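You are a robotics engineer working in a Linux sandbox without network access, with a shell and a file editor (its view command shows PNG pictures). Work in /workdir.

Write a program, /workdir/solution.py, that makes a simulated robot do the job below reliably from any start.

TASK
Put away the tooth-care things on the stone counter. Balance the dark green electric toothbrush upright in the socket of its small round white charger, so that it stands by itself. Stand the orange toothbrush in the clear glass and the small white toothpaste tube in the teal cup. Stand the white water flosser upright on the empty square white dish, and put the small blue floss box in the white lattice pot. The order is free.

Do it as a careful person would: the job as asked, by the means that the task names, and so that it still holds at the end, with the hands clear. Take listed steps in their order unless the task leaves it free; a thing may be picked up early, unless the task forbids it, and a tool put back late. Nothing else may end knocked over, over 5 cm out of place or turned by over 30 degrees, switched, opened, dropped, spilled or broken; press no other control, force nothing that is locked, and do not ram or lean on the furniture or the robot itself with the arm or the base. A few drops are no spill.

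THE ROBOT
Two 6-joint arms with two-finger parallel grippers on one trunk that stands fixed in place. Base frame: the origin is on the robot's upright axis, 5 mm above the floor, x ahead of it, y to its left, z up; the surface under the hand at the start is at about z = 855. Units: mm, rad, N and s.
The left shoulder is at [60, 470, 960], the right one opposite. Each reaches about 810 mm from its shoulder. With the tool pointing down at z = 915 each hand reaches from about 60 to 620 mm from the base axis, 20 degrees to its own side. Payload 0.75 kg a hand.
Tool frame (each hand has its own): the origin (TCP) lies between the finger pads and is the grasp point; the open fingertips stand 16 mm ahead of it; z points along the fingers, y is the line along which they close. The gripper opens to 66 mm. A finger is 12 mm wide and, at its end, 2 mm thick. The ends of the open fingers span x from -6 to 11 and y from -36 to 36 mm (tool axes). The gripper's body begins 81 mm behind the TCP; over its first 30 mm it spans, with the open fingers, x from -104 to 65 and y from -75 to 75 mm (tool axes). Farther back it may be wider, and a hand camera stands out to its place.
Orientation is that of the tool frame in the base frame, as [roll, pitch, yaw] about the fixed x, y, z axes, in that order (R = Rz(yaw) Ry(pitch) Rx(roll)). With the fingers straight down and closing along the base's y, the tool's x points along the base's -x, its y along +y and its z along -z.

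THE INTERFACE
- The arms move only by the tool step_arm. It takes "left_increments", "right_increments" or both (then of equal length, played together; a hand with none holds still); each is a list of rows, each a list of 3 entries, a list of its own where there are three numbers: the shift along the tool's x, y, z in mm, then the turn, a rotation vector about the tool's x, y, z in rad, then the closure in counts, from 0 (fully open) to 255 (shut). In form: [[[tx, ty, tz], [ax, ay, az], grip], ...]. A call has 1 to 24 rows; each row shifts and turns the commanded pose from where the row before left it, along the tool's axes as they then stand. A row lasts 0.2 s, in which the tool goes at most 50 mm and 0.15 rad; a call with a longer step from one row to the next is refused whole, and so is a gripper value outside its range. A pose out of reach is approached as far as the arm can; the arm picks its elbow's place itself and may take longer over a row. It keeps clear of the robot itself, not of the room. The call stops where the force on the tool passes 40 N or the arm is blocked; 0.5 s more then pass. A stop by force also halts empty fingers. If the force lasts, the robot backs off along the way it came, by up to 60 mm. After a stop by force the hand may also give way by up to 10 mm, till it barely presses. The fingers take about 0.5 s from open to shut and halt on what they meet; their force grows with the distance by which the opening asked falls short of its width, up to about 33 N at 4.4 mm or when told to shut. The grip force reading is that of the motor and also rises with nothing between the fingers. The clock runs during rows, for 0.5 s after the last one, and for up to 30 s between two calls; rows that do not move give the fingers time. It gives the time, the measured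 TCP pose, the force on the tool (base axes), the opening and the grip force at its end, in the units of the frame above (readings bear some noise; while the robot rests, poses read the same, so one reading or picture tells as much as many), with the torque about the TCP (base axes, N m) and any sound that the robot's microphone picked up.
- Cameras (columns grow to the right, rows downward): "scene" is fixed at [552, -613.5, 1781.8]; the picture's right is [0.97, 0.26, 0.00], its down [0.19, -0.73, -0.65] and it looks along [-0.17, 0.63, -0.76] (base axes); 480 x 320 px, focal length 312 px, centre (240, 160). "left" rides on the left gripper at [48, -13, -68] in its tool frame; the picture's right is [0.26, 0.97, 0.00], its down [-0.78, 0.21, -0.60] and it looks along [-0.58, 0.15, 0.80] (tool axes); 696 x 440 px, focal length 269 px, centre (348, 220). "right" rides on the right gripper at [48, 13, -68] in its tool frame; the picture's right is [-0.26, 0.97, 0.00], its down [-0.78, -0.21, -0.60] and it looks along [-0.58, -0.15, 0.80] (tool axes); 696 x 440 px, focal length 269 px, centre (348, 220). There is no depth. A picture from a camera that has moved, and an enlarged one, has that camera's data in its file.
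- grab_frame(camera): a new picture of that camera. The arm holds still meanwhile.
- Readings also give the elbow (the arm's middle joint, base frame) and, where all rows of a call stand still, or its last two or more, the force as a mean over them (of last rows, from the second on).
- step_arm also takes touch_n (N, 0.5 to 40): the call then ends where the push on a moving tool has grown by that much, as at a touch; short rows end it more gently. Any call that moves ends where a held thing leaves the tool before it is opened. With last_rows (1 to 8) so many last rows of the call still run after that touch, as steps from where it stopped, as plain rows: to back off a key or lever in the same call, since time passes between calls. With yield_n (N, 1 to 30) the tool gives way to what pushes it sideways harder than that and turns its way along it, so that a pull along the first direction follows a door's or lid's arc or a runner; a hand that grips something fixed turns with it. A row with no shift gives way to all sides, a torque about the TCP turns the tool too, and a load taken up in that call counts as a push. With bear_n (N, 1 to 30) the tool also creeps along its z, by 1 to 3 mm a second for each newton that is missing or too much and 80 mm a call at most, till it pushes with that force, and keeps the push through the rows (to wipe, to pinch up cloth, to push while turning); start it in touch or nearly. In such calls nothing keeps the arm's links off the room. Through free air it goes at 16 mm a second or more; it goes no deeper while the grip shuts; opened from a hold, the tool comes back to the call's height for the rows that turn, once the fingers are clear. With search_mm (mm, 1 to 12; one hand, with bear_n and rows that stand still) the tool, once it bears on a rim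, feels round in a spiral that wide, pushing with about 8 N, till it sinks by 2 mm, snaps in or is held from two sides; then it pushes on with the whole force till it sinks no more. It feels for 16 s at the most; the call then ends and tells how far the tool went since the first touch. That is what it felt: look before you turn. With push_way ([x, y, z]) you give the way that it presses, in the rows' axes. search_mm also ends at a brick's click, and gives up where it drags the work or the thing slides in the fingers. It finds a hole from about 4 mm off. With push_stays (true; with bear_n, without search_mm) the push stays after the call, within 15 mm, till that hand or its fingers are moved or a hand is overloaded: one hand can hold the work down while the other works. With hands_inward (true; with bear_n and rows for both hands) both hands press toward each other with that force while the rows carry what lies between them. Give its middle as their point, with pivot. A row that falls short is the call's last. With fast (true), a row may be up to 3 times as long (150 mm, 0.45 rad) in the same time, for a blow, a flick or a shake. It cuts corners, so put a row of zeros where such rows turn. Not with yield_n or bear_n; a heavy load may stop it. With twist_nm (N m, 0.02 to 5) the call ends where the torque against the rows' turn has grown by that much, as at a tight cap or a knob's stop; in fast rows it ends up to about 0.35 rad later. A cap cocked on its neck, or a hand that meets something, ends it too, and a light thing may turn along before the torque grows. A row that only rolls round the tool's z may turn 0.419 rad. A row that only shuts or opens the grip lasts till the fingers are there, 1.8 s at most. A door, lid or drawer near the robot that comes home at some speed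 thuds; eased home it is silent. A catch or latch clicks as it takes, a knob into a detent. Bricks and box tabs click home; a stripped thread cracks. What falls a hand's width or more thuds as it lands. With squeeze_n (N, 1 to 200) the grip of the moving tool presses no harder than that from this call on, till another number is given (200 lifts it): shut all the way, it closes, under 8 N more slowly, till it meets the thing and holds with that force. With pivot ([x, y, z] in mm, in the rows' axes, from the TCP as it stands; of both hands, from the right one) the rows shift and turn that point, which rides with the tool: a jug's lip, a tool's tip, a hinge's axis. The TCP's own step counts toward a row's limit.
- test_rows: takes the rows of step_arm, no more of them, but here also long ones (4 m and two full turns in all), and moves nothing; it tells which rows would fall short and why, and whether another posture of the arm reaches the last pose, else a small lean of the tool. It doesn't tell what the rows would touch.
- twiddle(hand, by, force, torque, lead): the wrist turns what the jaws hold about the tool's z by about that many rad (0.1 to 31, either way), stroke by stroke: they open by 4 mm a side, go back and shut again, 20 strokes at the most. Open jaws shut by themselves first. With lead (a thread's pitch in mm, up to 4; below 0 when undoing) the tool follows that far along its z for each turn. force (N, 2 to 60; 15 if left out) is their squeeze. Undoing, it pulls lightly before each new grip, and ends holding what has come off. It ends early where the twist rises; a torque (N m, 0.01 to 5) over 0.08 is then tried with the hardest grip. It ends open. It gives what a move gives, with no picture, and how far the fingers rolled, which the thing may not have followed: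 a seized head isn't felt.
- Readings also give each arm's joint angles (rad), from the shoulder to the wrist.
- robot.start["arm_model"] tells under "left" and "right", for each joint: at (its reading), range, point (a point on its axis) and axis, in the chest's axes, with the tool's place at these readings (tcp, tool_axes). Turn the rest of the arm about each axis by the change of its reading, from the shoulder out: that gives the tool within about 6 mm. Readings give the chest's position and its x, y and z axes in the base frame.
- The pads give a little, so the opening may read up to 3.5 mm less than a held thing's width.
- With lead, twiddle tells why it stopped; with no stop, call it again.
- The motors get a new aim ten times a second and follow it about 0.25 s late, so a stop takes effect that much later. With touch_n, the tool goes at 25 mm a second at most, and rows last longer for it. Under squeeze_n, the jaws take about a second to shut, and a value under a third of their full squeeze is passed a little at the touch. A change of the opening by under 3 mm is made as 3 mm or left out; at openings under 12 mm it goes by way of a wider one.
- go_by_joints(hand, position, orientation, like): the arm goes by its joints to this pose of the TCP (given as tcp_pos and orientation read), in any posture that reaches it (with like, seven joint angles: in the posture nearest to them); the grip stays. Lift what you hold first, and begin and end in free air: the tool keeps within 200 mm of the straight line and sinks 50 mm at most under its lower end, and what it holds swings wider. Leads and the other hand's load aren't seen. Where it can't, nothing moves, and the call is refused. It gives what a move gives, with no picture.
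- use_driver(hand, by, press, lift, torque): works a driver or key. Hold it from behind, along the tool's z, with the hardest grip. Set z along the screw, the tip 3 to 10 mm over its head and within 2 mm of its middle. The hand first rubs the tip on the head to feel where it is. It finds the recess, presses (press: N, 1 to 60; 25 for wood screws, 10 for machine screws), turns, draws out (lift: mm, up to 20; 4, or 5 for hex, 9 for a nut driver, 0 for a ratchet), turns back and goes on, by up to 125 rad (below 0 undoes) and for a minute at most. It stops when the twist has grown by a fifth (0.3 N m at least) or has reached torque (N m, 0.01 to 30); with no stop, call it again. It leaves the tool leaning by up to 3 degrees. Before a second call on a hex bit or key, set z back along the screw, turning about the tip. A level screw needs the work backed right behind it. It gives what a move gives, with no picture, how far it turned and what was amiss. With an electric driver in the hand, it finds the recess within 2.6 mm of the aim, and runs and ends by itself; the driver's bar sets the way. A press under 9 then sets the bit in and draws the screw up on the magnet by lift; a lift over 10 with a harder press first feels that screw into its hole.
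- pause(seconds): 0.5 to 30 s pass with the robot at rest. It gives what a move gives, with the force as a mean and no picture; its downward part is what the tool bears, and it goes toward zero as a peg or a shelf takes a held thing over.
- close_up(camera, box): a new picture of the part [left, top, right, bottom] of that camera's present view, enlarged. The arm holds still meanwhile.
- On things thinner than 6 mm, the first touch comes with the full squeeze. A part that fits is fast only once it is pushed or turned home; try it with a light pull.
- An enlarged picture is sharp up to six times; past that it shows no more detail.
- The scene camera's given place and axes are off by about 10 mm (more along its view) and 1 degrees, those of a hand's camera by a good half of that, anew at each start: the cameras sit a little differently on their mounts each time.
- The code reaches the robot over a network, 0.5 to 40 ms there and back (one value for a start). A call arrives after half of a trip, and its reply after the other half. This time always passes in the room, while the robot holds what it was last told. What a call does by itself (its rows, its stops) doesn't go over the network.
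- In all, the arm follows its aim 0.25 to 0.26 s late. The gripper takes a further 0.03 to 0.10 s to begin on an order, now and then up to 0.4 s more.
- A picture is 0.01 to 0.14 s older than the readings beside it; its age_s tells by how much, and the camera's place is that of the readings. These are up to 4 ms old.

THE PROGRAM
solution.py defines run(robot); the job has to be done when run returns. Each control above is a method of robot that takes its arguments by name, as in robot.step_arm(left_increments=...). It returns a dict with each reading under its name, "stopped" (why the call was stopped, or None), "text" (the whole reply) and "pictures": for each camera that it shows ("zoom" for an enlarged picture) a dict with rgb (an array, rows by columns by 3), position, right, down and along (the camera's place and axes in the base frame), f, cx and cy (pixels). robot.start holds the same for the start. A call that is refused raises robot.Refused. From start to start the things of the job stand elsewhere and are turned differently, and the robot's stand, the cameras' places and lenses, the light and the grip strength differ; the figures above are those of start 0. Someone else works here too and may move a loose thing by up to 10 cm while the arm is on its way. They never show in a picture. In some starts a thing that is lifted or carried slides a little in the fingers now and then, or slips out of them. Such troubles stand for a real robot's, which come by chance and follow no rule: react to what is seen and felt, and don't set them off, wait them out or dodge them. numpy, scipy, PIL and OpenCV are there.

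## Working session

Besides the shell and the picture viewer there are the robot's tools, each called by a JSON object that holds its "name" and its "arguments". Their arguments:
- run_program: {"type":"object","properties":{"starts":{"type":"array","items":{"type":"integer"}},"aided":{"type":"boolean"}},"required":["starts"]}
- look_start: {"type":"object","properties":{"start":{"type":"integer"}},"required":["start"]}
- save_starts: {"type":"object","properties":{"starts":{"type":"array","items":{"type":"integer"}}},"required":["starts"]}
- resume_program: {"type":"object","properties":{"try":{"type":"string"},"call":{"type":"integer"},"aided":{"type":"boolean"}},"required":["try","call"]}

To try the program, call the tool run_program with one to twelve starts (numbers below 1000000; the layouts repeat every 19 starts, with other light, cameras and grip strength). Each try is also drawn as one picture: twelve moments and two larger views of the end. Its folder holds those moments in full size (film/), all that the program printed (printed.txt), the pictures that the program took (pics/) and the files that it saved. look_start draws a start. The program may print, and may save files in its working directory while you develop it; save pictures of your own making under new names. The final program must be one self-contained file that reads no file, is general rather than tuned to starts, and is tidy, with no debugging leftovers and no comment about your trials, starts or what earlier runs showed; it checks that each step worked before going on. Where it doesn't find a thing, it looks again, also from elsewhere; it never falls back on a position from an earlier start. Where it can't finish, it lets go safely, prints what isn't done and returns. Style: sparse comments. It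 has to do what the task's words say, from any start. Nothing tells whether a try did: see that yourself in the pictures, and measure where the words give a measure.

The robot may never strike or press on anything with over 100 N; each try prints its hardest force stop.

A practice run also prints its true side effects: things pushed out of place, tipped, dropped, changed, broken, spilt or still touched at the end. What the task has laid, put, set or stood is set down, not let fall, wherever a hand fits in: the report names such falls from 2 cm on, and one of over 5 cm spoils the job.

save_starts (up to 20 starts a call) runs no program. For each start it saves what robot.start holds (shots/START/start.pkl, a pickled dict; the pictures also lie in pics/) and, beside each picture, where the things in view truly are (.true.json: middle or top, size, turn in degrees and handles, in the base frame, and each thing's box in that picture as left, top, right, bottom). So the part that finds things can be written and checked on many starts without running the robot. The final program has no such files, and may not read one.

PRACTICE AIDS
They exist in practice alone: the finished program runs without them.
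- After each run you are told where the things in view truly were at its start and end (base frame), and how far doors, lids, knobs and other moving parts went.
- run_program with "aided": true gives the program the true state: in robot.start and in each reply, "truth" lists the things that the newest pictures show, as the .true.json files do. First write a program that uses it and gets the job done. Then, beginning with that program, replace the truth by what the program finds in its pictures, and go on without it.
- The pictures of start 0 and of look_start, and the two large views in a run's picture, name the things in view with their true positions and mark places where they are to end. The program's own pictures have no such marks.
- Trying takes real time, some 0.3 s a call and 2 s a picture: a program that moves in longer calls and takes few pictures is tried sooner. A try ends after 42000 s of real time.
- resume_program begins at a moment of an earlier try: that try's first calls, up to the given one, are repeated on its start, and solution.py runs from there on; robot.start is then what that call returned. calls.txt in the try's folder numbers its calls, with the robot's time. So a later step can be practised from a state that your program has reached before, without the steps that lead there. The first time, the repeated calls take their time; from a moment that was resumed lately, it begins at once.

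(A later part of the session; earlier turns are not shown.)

View /workdir/v/sc0.png

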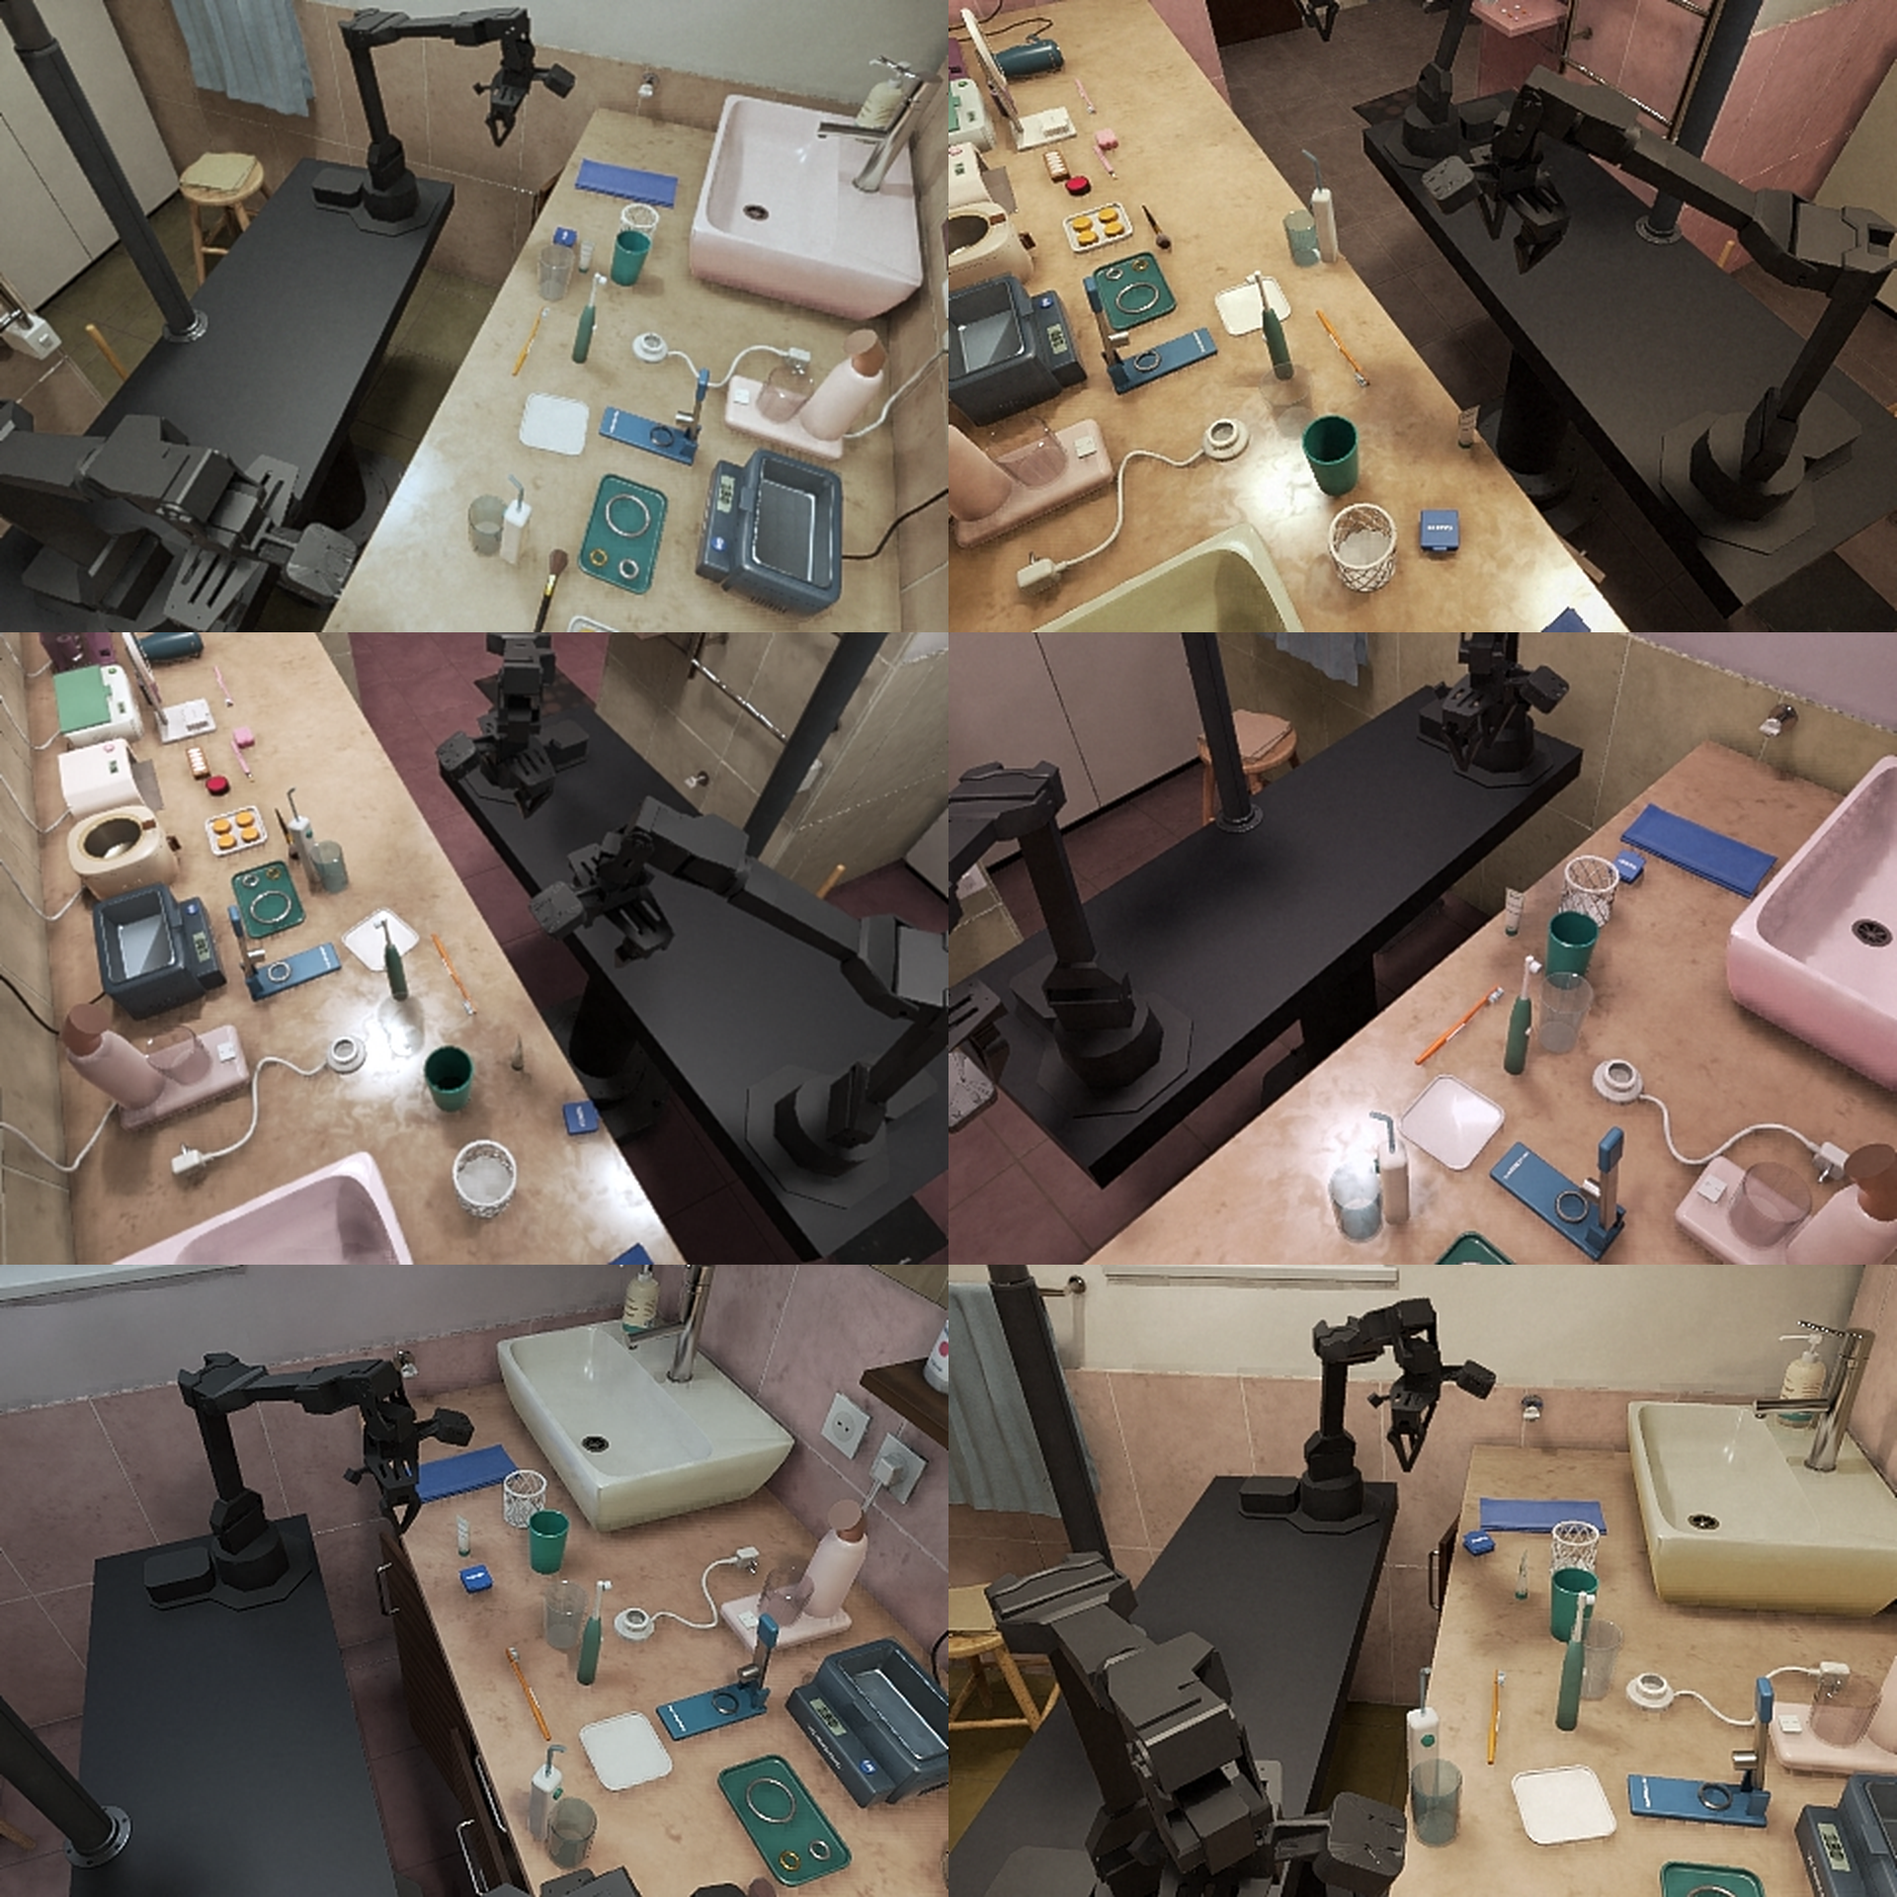

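View /workdir/v/sc1.png

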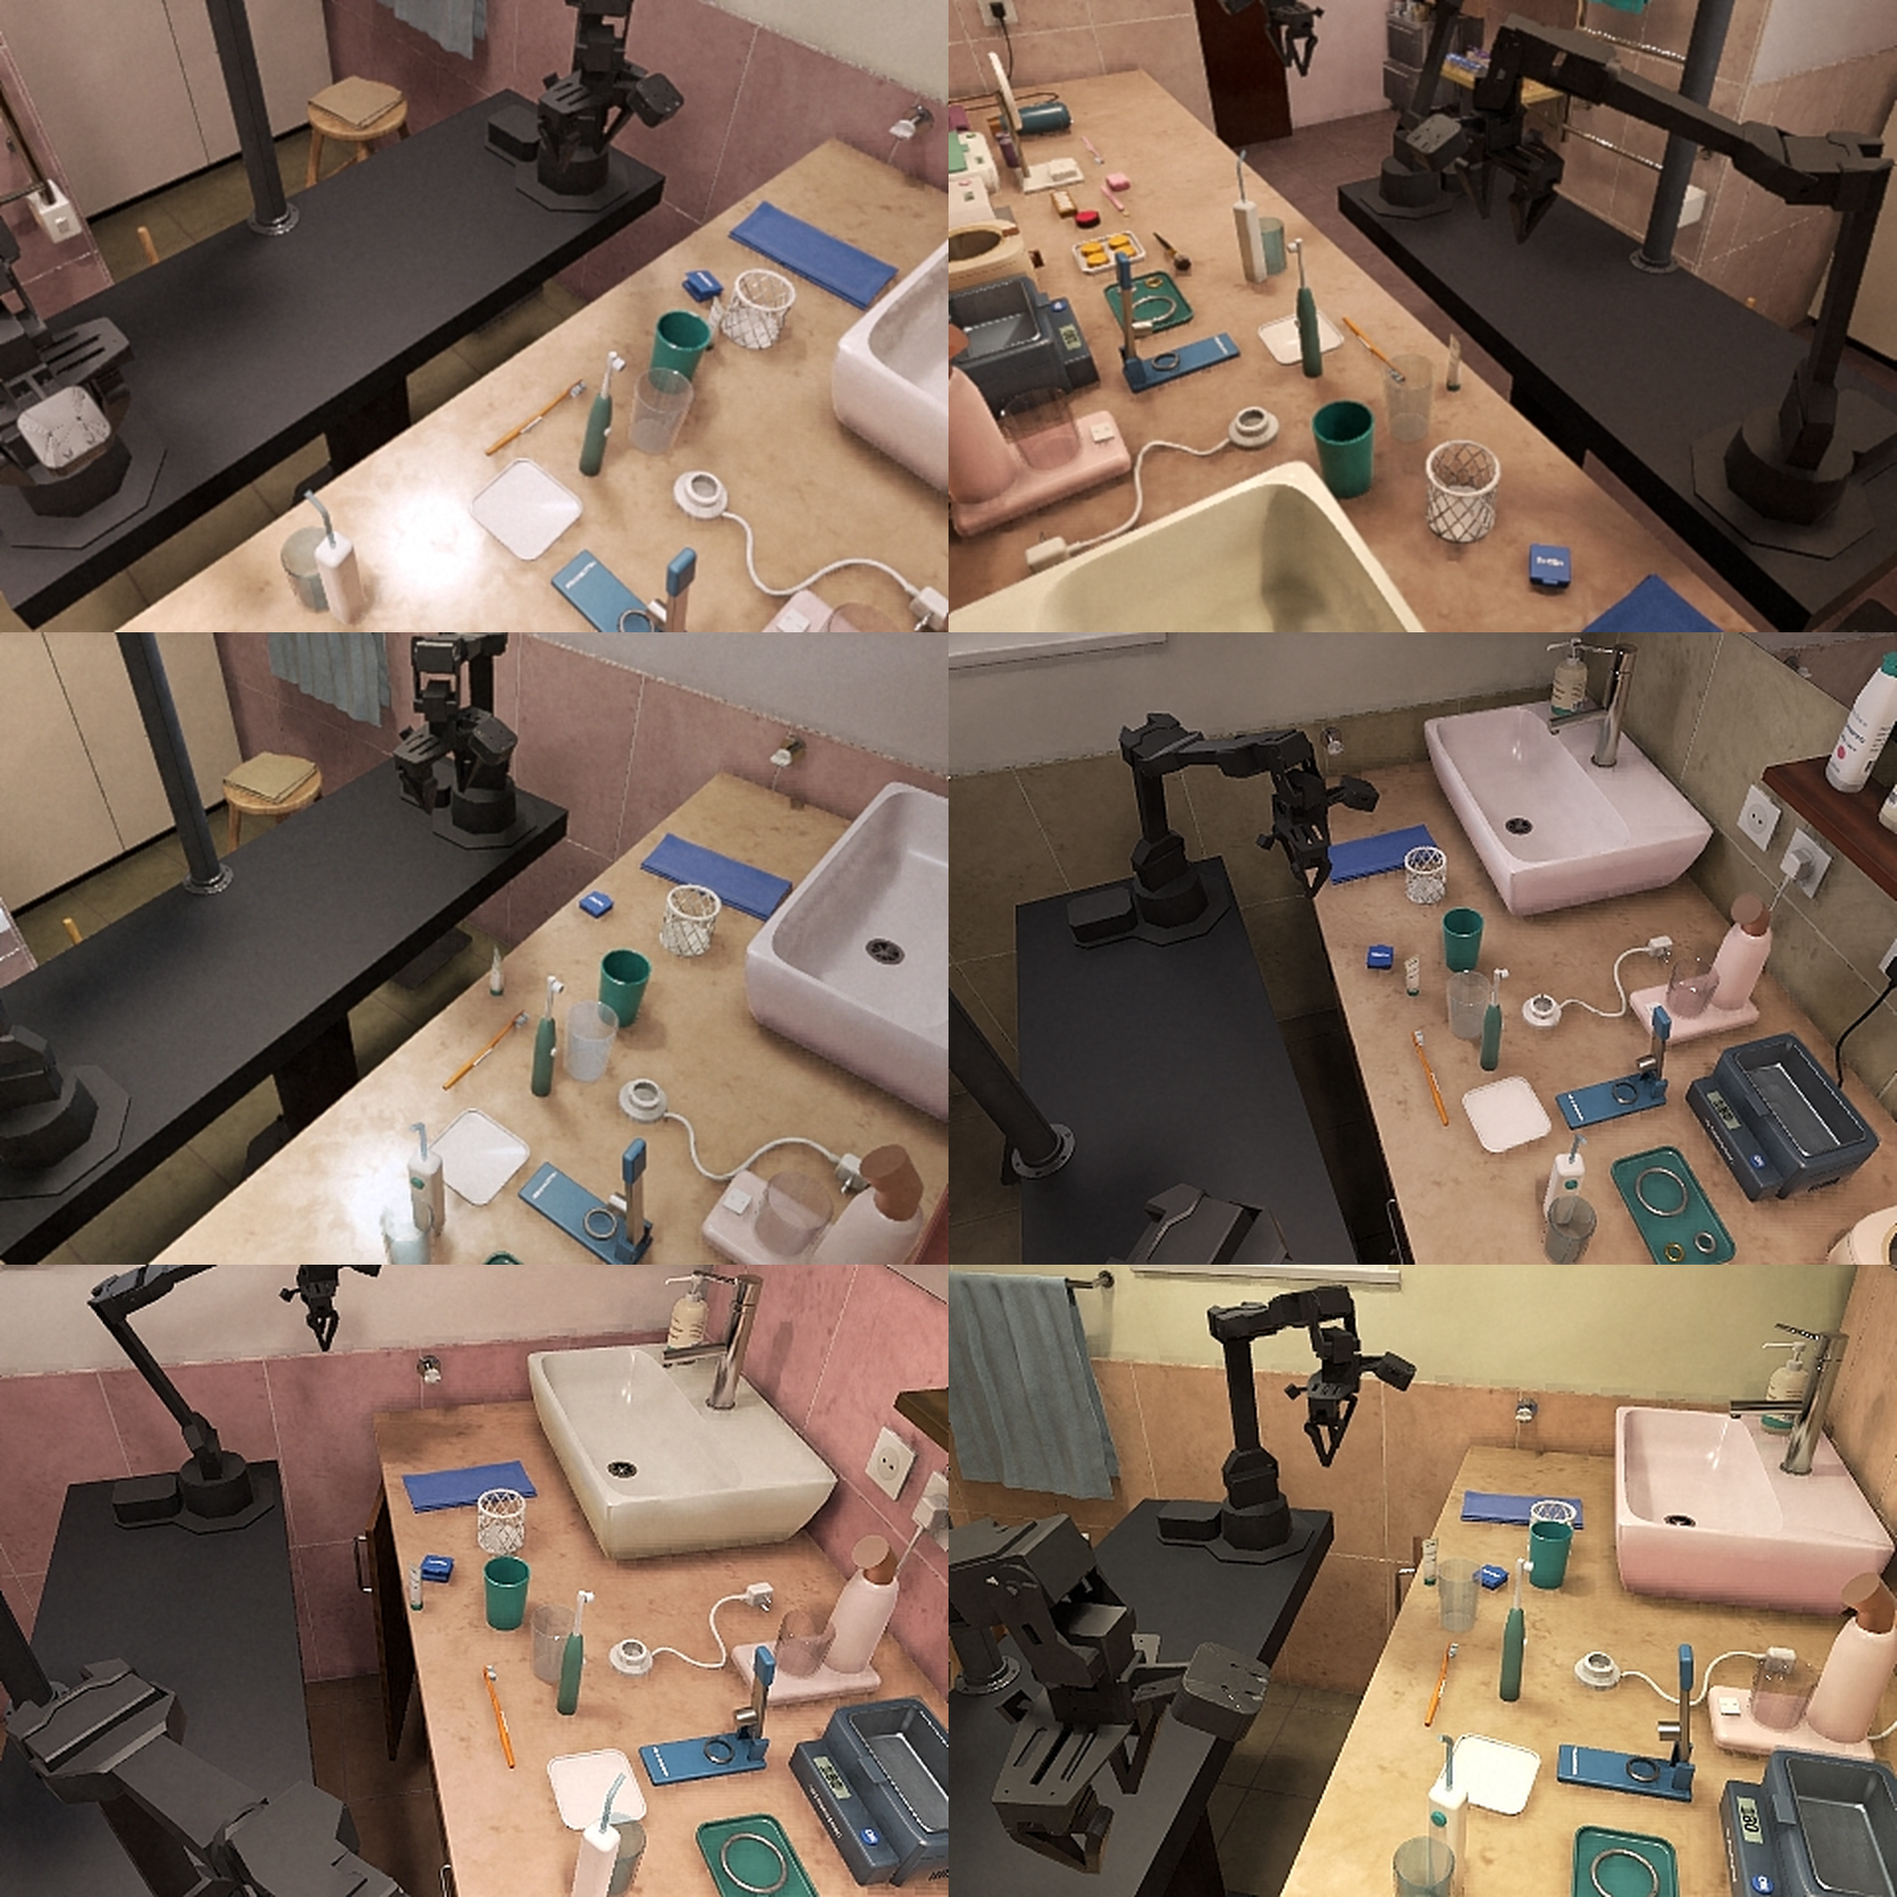

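View /workdir/v/sc2.png

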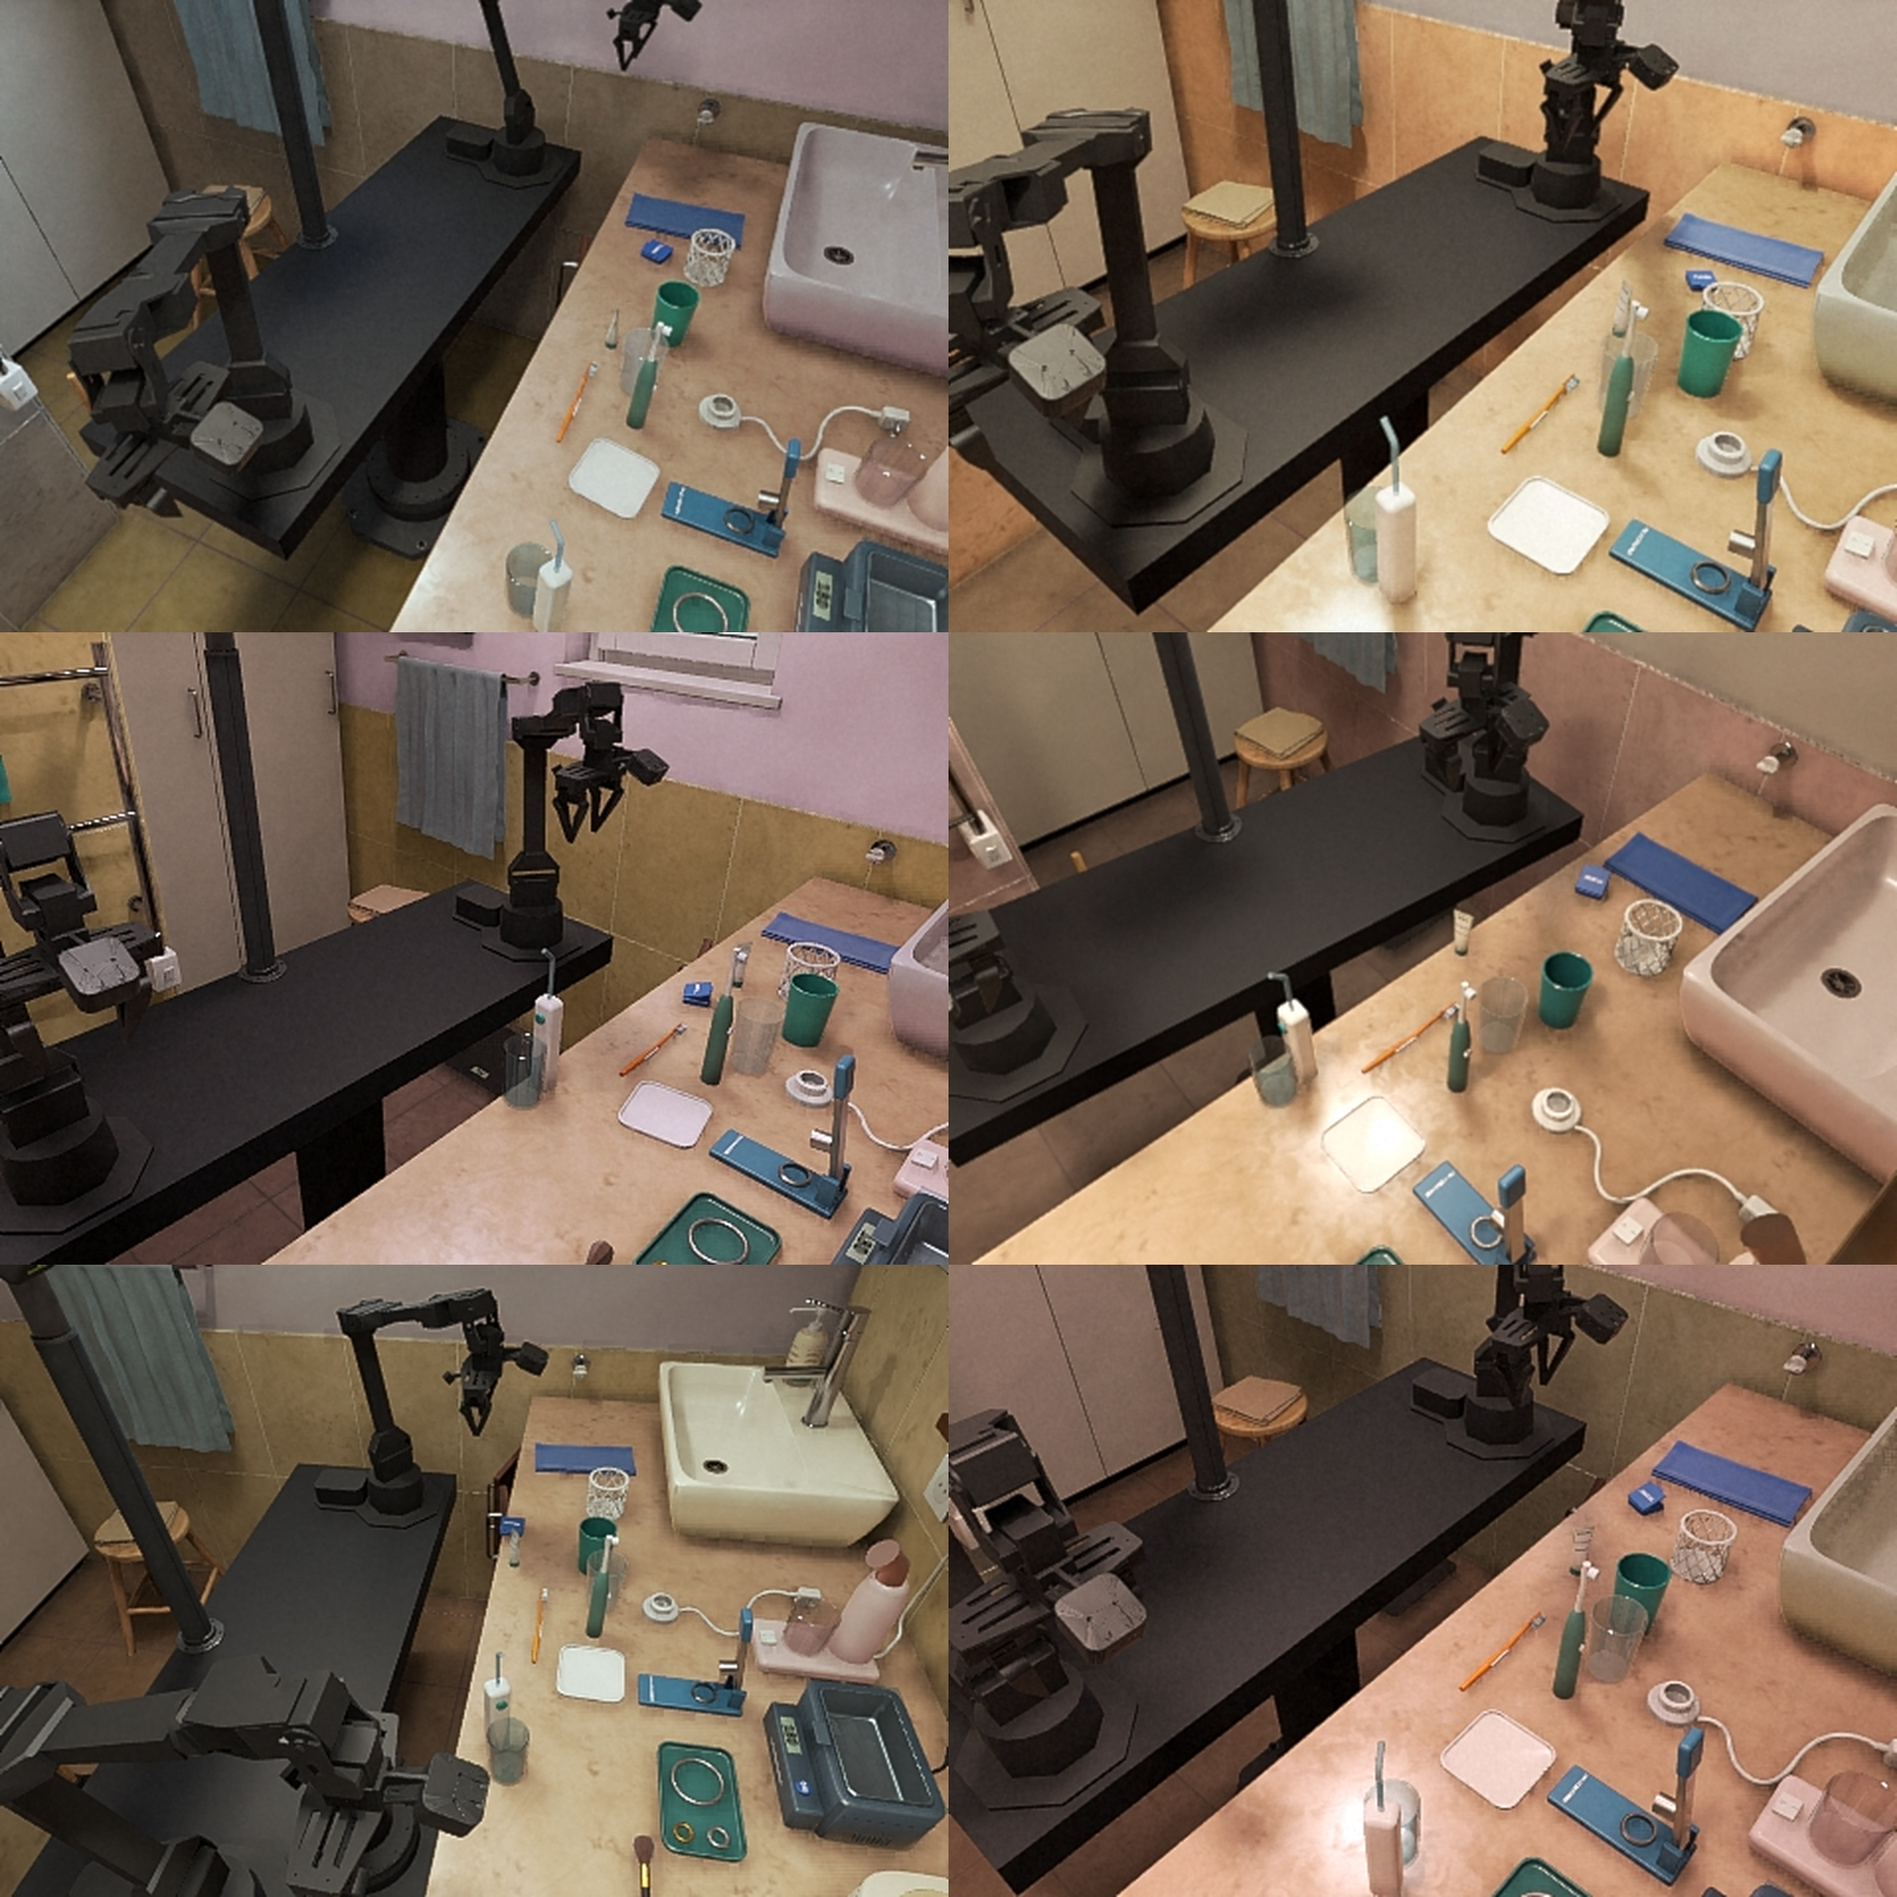

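```bash
cd /workdir && cat > solution.py <<'EOF'
import numpy as np, pickle, time
def proj(p, X):
    d=np.asarray(X,float)-p['position']
    z=d@p['along']
    return np.array([p['cx']+p['f']*(d@p['right'])/z, p['cy']+p['f']*(d@p['down'])/z])
def run(robot):
    s=robot.start
    print([k for k in s], [a for a in dir(robot) if not a.startswith('_')])
    print(type(s['truth']), str(s['truth'])[:600])
    tr=s['truth']
    things={}
    def walk(x):
        if isinstance(x,dict):
            if 'name' in x: things[x['name']]=x
            else:
                for v in x.values(): walk(v)
        elif isinstance(x,list):
            for v in x: walk(v)
    walk(tr)
    sc=s['pictures']['scene']
    for n in ['electric toothbrush','toothbrush charger','toothbrush','tooth glass','toothpaste tube','rinsing cup','water flosser','tablet dish','dental floss box','lattice pot']:
        t=things[n]
        u=proj(sc,t.get('centre',t.get('top')))
        w=66 if n in('electric toothbrush','water flosser') else 39
        u=np.clip(u,[w,w*2/3],[480-w,320-w*2/3])
        t0=time.time()
        r=robot.close_up(camera='scene',box=[u[0]-w,u[1]-w*2/3,u[0]+w,u[1]+w*2/3])
        z=r['pictures']['zoom']
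        print(n,u,time.time()-t0,{a:(b.shape if a=='rgb' else b) for a,b in z.items()})
    print(r['text']); print([k for k in r]); print(r['truth'])
    r=robot.grab_frame(camera='left'); print(r['text'], [k for k in r])
    r=robot.step_arm(left_increments=[[[0,0,-20],[0,0,0],0]]*3); print(r['text'], [k for k in r], r['pictures'].keys())
    r=robot.test_rows(left_increments=[[[0,0,-200],[0,0,0],0]]*3); print(r)
EOF
```

```text
(no output)
```

{"name": "run_program", "arguments": {"starts": [7], "aided": true}}

```text
start 7: the program ran to its end; ended at 1 s after 13 calls; force stops 0; side effects: none; picture: runs/002_start7/film.png
truly, at the start (base frame, mm): electric toothbrush middle [489.0, -4.0, 966.0], turned 93.0 degrees; toothbrush charger top [605.0, 72.0, 867.0], turned -87.0 degrees; toothbrush middle [391.0, -7.0, 860.0], turned 93.0 degrees; tooth glass middle [423.0, 166.0, 905.0], turned -53.0 degrees; toothpaste tube middle [328.0, 127.0, 899.0], turned 82.0 degrees; rinsing cup middle [532.0, 206.0, 905.0], turned 114.0 degrees; water flosser middle [452.0, -297.0, 973.0], turned -60.0 degrees; tablet dish middle [474.0, -87.0, 859.0], turned -178.0 degrees; dental floss box middle [398.0, 430.0, 861.0], turned 142.0 degrees; lattice pot middle [441.0, 319.0, 896.0], turned 82.0 degrees; blue dental floss lid middle [398.0, 431.0, 870.0], turned to -0.0 degrees (shut 0.0, open 120.0); make-up brush middle [584.0, -450.0, 871.0], turned 95.0 degrees; toothbrush charger middle [605.0, 72.0, 869.0], turned -87.0 degrees
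truly, at the end (base frame, mm): electric toothbrush middle [489.0, -4.0, 966.0], turned 93.0 degrees; toothbrush charger top [605.0, 72.0, 867.0], turned -87.0 degrees; toothbrush middle [391.0, -7.0, 860.0], turned 93.0 degrees; tooth glass middle [423.0, 166.0, 905.0], turned -53.0 degrees; toothpaste tube middle [328.0, 127.0, 899.0], turned 82.0 degrees; rinsing cup middle [532.0, 206.0, 905.0], turned 114.0 degrees; water flosser middle [452.0, -297.0, 973.0], turned -60.0 degrees; tablet dish middle [474.0, -87.0, 859.0], turned -178.0 degrees; dental floss box middle [398.0, 430.0, 861.0], turned 142.0 degrees; lattice pot middle [441.0, 319.0, 896.0], turned 82.0 degrees; make-up brush middle [584.0, -450.0, 871.0], turned 95.0 degrees; blue dental floss lid middle [398.0, 431.0, 870.0], turned to -0.0 degrees (shut 0.0, open 120.0)
truly, parts that move: blue dental floss lid turns from 0 (shut) to 120 (open) degrees: -0 at the start, -0 to -0 on the way, -0 at the end; brush head turns from -40 (shut) to 40 (open) degrees: -40 at the start, -40 to -40 on the way, -40 at the end; electric toothbrush button slides from 0 (shut) to 2 (open) mm: -0 at the start, -0 to -0 on the way, -0 at the end
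ip_width', 'left_finger_force', 'left_joint angles', 'left_elbow', 'right_tcp_pos', 'right_orientation', 'right_ft_force', 'right_wrist_torque', 'right_grip_width', 'right_finger_force', 'right_joint angles', 'right_elbow', "left joints allow a turn about the tool's z of", 'chest position', 'chest axes', 'truth', 'pictures'] dict_keys([])
{'stopped': None, 'text': 'left hand would fall short: row 1, 2, 3 (row 1: joint 5 at its end (1 is at the shoulder); short by 197.0 mm and 0.0 rad; no clear posture reaches the last pose from here)', 'left hand would fall short': 'row 1, 2, 3 (row 1: joint 5 at its end (1 is at the shoulder); short by 197.0 mm and 0.0 rad; no clear posture reaches the last pose from here)', 'truth': [{'name': 'electric toothbrush', 'centre': [489.0, -4.0, 966.0], 'size': [30.0, 30.0, 222.0], 'yaw': 93.0, 'tilt': 0, 'foot_top_z': [855.0, 1077.0]}, {'name': 'toothbrush charger', 'top': [605.0, 72.0, 867.0], 'size': [32.0, 32.0], 'yaw': -87.0}, {'name': 'toothbrush', 'centre': [391.0, -7.0, 860.0], 'size': [180.0, 15.0, 11.0], 'yaw': 93.0, 'tilt': 6, 'foot_top_z': [853.0, 867.0]}, {'name': 'tooth glass', 'centre': [423.0, 166.0, 905.0], 'size': [72.0, 70.0, 100.0], 'yaw': -53.0, 'tilt': 0, 'foot_top_z': [855.0, 956.0]}, {'name': 'toothpaste tube', 'centre': [328.0, 127.0, 899.0], 'size': [32.0, 21.0, 87.0], 'yaw': 82.0, 'tilt': 0, 'foot_top_z': [855.0, 942.0]}, {'name': 'rinsing cup', 'centre': [532.0, 206.0, 905.0], 'size': [72.0, 70.0, 100.0], 'yaw': 114.0, 'tilt': 0, 'foot_top_z': [855.0, 956.0]}, {'name': 'water flosser', 'centre': [452.0, -297.0, 973.0], 'size': [60.0, 87.0, 234.0], 'yaw': -60.0, 'tilt': 0, 'foot_top_z': [855.0, 1090.0]}, {'name': 'tablet dish', 'centre': [474.0, -87.0, 859.0], 'size': [110.0, 110.0, 8.0], 'yaw': -178.0, 'tilt': 0, 'foot_top_z':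 [855.0, 863.0]}, {'name': 'dental floss box', 'centre': [398.0, 430.0, 861.0], 'size': [43.0, 43.0, 12.0], 'yaw': 142.0, 'tilt': 0, 'foot_top_z': [855.0, 867.0]}, {'name': 'lattice pot', 'centre': [441.0, 319.0, 896.0], 'size': [81.0, 81.0, 82.0], 'yaw': 82.0, 'tilt': 0, 'foot_top_z': [855.0, 938.0]}, {'name': 'make-up brush', 'centre': [584.0, -450.0, 871.0], 'size': [175.0, 32.0, 32.0], 'yaw': 95.0, 'tilt': 9, 'foot_top_z': [853.0, 890.0]}, {'name': 'blue dental floss lid', 'centre': [398.0, 431.0, 870.0], 'handles': [[412.0, 449.0, 870.0]], 'moves': 'turns', 'axis': [0.79, -0.62, 0.0], 'pivot': [385.0, 414.0, 868.0], 'now': -0.0, 'shut_open': [0.0, 120.0]}], 'pictures': {}}
```

```bash
cd /workdir; ls -R runs/002_start7 | head -80; cut -c1-900 runs/002_start7/printed.txt; cat runs/002_start7/calls.txt; df -h /workdir
```

```text
runs/002_start7:
calls.txt
film
film.png
pics
printed.txt
solution.py

runs/002_start7/film:
00_0s.png
01_0s.png
02_0s.png
03_0s.png
04_0s.png
05_0s.png
06_1s.png
07_1s.png
08_1s.png
09_1s.png
10_1s.png
11_1s.png

runs/002_start7/pics:
000_left.json
000_left.png
000_right.json
000_right.png
000_scene.json
000_scene.png
001_zoom.json
001_zoom.png
002_zoom.json
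002_zoom.png
003_zoom.json
003_zoom.png
004_zoom.json
004_zoom.png
005_zoom.json
005_zoom.png
006_zoom.json
006_zoom.png
007_zoom.json
007_zoom.png
008_zoom.json
008_zoom.png
009_zoom.json
009_zoom.png
010_zoom.json
010_zoom.png
011_left.json
011_left.png
['stopped', 'text', 'time', 'left_tcp_pos', 'left_orientation', 'left_ft_force', 'left_wrist_torque', 'left_grip_width', 'left_finger_force', 'left_joint angles', 'left_elbow', 'right_tcp_pos', 'right_orientation', 'right_ft_force', 'right_wrist_torque', 'right_grip_width', 'right_finger_force', 'right_joint angles', 'right_elbow', 'chest position', 'chest axes', 'truth', 'pictures', 'arm_model'] ['Refused', 'start']
<class 'list'> [{'name': 'electric toothbrush', 'centre': [489.0, -4.0, 966.0], 'size': [30.0, 30.0, 222.0], 'yaw': 93.0, 'tilt': 0, 'foot_top_z': [855.0, 1077.0]}, {'name': 'toothbrush charger', 'top': [605.0, 72.0, 867.0], 'size': [32.0, 32.0], 'yaw': -87.0}, {'name': 'toothbrush', 'centre': [391.0, -7.0, 860.0], 'size': [180.0, 15.0, 11.0], 'yaw': 93.0, 'tilt': 6, 'foot_top_z': [853.0, 867.0]}, {'name': 'tooth glass', 'centre': [423.0, 166.0, 905.0], 'size': [72.0, 70.0, 100.0], 'yaw': -53.0, 'tilt': 0, 'foot_top_z': [855.0, 956.0]}, {'name': 'toothpaste tube', 'centre': [328.0, 127.0, 899.0], 'size': [32
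electric toothbrush [179.87515168 157.24449946] 0.30555295944213867 {'position': array([ 742.3,  727.5, 1506.1]), 'right': array([-0.8565,  0.5162,  0.    ]), 'down': array([ 0.3031,  0.5028, -0.8095]), 'along': array([-0.4179, -0.6933, -0.5871]), 'f': 1265.7, 'cx': 458.5, 'cy': 170.2, 'age_s': 0.097, 'rgb': (320, 480, 3)}
toothbrush charger [153.24914022 216.79273109] 0.2007753849029541 {'position': array([ 742.3,  727.5, 1506.1]), 'right': array([-0.8565,  0.5162,  0.    ]), 'down': array([ 0.3031,  0.5028, -0.8095]), 'along': array([-0.4179, -0.6933, -0.5871]), 'f': 2142.0, 'cx': 774.2, 'cy': -189.5, 'age_s': 0.074, 'rgb': (320, 480, 3)}
toothbrush [213.68799383 175.88001468] 0.18325138092041016 {'position': array([ 742.3,  727.5, 1506.1]), 'right': array([-0.8565,  0.5162,  0.    ]), 'down': array([ 0.3031,  0.5028, -0.8095]), 'along': array([-0.4179, -0.6933, -0.5871]), 'f': 2142.0, 'cx': 401.8, 'cy': 62.2, 'age_s': 0.074, 'rgb': (320, 480, 3)}
tooth glass [233.49387596 202.73123569] 0.20431280136108398 {'position': array([ 742.3,  727.5, 1506.1]), 'right': array([-0.8565,  0.5162,  0.    ]), 'down': array([ 0.3031,  0.5028, -0.8095]), 'along': array([-0.4179, -0.6933, -0.5871]), 'f': 2142.0, 'cx': 280.0, 'cy': -102.8, 'age_s': 0.084, 'rgb': (320, 480, 3)}
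toothpaste tube [256.51267883 183.53137098] 0.19714689254760742 {'position': array([ 742.3,  727.5, 1506.1]), 'right': array([-0.8565,  0.5162,  0.    ]), 'down': array([ 0.3031,  0.5028, -0.8095]), 'along': array([-0.4179, -0.6933, -0.5871]), 'f': 2142.0, 'cx': 138.5, 'cy': 15.4, 'age_s': 0.104, 'rgb': (320, 480, 3)}
rinsing cup [201.35398891 229.69336188] 0.17757034301757812 {'position': array([ 742.3,  727.5, 1506.1]), 'right': array([-0.8565,  0.5162,  0.    ]), 'down': array([ 0.3031,  0.5028, -0.8095]), 'along': array([-0.4179, -0.6933, -0.5871]), 'f': 2142.0, 'cx': 477.5, 'cy': -268.9, 'age_s': 0.104, 'rgb': (320, 480, 3)}
water flosser [154.78193101 107.82262196] 0.18623781204223633 {'position': array([ 742.3,  727.5, 1506.1]), 'right': array([-0.8565,  0.5162,  0.    ]), 'down': array([ 0.3031,  0.5028, -0.8095]), 'along': array([-0.4179, -0.6933, -0.5871]), 'f': 1265.7, 'cx': 549.8, 'cy': 349.8, 'age_s': 0.081, 'rgb': (320, 480, 3)}
tablet dish [177.19872486 170.8624368 ] 0.20754528045654297 {'position': array([ 742.3,  727.5, 1506.1]), 'right': array([-0.8565,  0.5162,  0.    ]), 'down': array([ 0.3031,  0.5028, -0.8095]), 'along': array([-0.4179, -0.6933, -0.5871]), 'f': 2142.0, 'cx': 626.5, 'cy': 92.9, 'age_s': 0.091, 'rgb': (320, 480, 3)}
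dental floss box [307.49373375 288.12040086] 0.18499183654785156 {'position': array([ 742.3,  727.5, 1506.1]), 'right': array([-0.8565,  0.5162,  0.    ]), 'down': array([ 0.3031,  0.5028, -0.8095]), 'along': array([-0.4179, -0.6933, -0.5871]), 'f': 2142.0, 'cx': -175.4, 'cy': -628.3, 'age_s': 0.101, 'rgb': (320, 480, 3)}
lattice pot [261.41078765 249.44260108] 0.214691162109375 {'position': array([ 742.3,  727.5, 1506.1]), 'right': array([-0.8565,  0.5162,  0.    ]), 'down': array([ 0.3031,  0.5028, -0.8095]), 'along': array([-0.4179, -0.6933, -0.5871]), 'f': 2142.0, 'cx': 108.3, 'cy': -390.2, 'age_s': 0.078, 'rgb': (320, 480, 3)}
6.15 times; it has an f, cx and cy of its own
['stopped', 'text', '6.15 times; it has an f, cx and cy of its own', 'truth', 'pictures']
[{'name': 'electric toothbrush', 'centre': [489.0, -4.0, 966.0], 'size': [30.0, 30.0, 222.0], 'yaw': 93.0, 'tilt': 0, 'foot_top_z': [855.0, 1077.0]}, {'name': 'toothbrush charger', 'top': [605.0, 72.0, 867.0], 'size': [32.0, 32.0], 'yaw': -87.0}, {'name': 'toothbrush', 'centre': [391.0, -7.0, 860.0], 'size': [180.0, 15.0, 11.0], 'yaw': 93.0, 'tilt': 6, 'foot_top_z': [853.0, 867.0]}, {'name': 'tooth glass', 'centre': [423.0, 166.0, 905.0], 'size': [72.0, 70.0, 100.0], 'yaw': -53.0, 'tilt': 0, 'foot_top_z': [855.0, 956.0]}, {'name': 'toothpaste tube', 'centre': [328.0, 127.0, 899.0], 'size': [32.0, 21.0, 87.0], 'yaw': 82.0, 'tilt': 0, 'foot_top_z': [855.0, 942.0]}, {'name': 'rinsing cup', 'centre': [532.0, 206.0, 905.0], 'size': [72.0, 70.0, 100.0], 'yaw': 114.0, 'tilt': 0, 'foot_top_z': [855.0, 956.0]}, {'name': 'water flosser', 'centre': [452.0, -297.0, 973.0], 'size': [60.0, 87.0, 234.0
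taken ['stopped', 'text', 'taken', 'truth', 'pictures']
time: 1.2
left_tcp_pos: [306.8, 177.3, 1202.2]
left_orientation: [3.138, -0.003, 3.14]
left_ft_force: [-11.5, 14.7, -17.8]
left_wrist_torque: [-0.17, -0.24, 0.04]
left_grip_width: 65.9
left_finger_force: 0.1
left_joint angles: [0.871, 0.262, 0.0, 0.717, 0.0, 2.169, 0.867]
left_elbow: [147.1, 366.8, 1234.1]
right_tcp_pos: [300.5, -470.3, 1157.2]
right_orientation: [3.142, -0.01, -3.14]
right_ft_force: [1.7, 1.0, 1.2]
right_wrist_torque: [-0.08, -0.01, -0.04]
right_grip_width: 65.9
right_finger_force: 0.0
right_joint angles: [-0.002, -0.335, 0.0, 1.588, 0.0, 1.901, -0.003]
right_elbow: [17.9, -470.0, 1263.1]
left joints allow a turn about the tool's z of: [3.84, -2.094]
chest position: [-0.0, 0.0, 960.0]
chest axes: [[1.0, 0.0, 0.0], [0.0, 1.0, 0.0], [0.0, 0.0, 1.0]] ['stopped', 'text', 'time', 'left_tcp_pos', 'left_orientation', 'left_ft_force', 'left_wrist_torque', 'left_grip_width', 'left_finger_force', 'left_joint angles', 'left_elbow', 'right_tcp_pos', 'right_orientation', 'right_ft_force', 'right_wrist_torque', 'right_grip_width', 'right_finger_force', 'right_joint angles', 'right_elbow', "left joints allow a turn about the tool's z of", 'chest position', 'chest axes', 'truth', 'pictures'] dict_keys([])
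{'stopped': None, 'text': 'left hand would fall short: row 1, 2, 3 (row 1: joint 5 at its end (1 is at the shoulder); short by 197.0 mm and 0.0 rad; no clear posture reaches the last pose from here)', 'left hand would fall short': 'row 1, 2, 3 (row 1: joint 5 at its end (1 is at the shoulder); short by 197.0 mm and 0.0 rad; no clear posture reaches the last pose from here)', 'truth': [{'name': 'electric toothbrush', 'centre': [489.0, -4.0, 966.0], 'size': [30.0, 30.0, 222.0], 'yaw': 93.0, 'tilt': 0, 'foot_top_z': [855.0, 1077.0]}, {'name': 'toothbrush charger', 'top': [605.0, 72.0, 867.0], 'size': [32.0, 32.0], 'yaw': -87.0}, {'name': 'toothbrush', 'centre': [391.0, -7.0, 860.0], 'size': [180.0, 15.0, 11.0], 'yaw': 93.0, 'tilt': 6, 'foot_top_z': [853.0, 867.0]}, {'name': 'tooth glass', 'centre': [423.0, 166.0, 905.0], 'size': [72.0, 70.0, 100.0], 'yaw': -53.0, 'tilt': 0, 'foot_top_z': [8
1 0.0 s close_up
2 0.0 s close_up
3 0.0 s close_up
4 0.1 s close_up
5 0.1 s close_up
6 0.1 s close_up
7 0.1 s close_up
8 0.1 s close_up
9 0.1 s close_up
10 0.1 s close_up
11 0.1 s grab_frame
12 1.2 s step_arm
13 1.2 s test_rows
Filesystem      Size  Used Avail Use% Mounted on
/dev/vda        252G  1.5G   80G   2% /
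```

```bash
cd /workdir && cat > mont.py <<'EOF'
import sys, cv2, numpy as np
def montage(ims, cols, out=None, scale=1.0, labels=None):
    ims=[cv2.imread(i) if isinstance(i,str) else i for i in ims]
    ims=[cv2.cvtColor(i,cv2.COLOR_GRAY2BGR) if i.ndim==2 else i for i in ims]
    if scale!=1: ims=[cv2.resize(i,None,fx=scale,fy=scale,interpolation=cv2.INTER_AREA if scale<1 else cv2.INTER_CUBIC) for i in ims]
    h=max(i.shape[0] for i in ims); w=max(i.shape[1] for i in ims)
    rows=-(-len(ims)//cols)
    W=np.zeros((rows*h,cols*w,3),np.uint8)
    for k,i in enumerate(ims):
        y,x=(k//cols)*h,(k%cols)*w
        W[y:y+i.shape[0],x:x+i.shape[1]]=i
        if labels:
            cv2.putText(W,str(labels[k]),(x+3,y+14),0,0.45,(0,0,0),3); cv2.putText(W,str(labels[k]),(x+3,y+14),0,0.45,(0,255,255),1)
    if out: cv2.imwrite(out,W)
    return W
if __name__=='__main__':
    out,cols,scale=sys.argv[1],int(sys.argv[2]),float(sys.argv[3])
    f=sys.argv[4:]
    montage(f,cols,out,scale,[x.split('/')[-1][:-4] for x in f])
EOF
python3 mont.py v/a.png 4 1 runs/002_start7/pics/0*zoom.png
```

```text
(no output)
```

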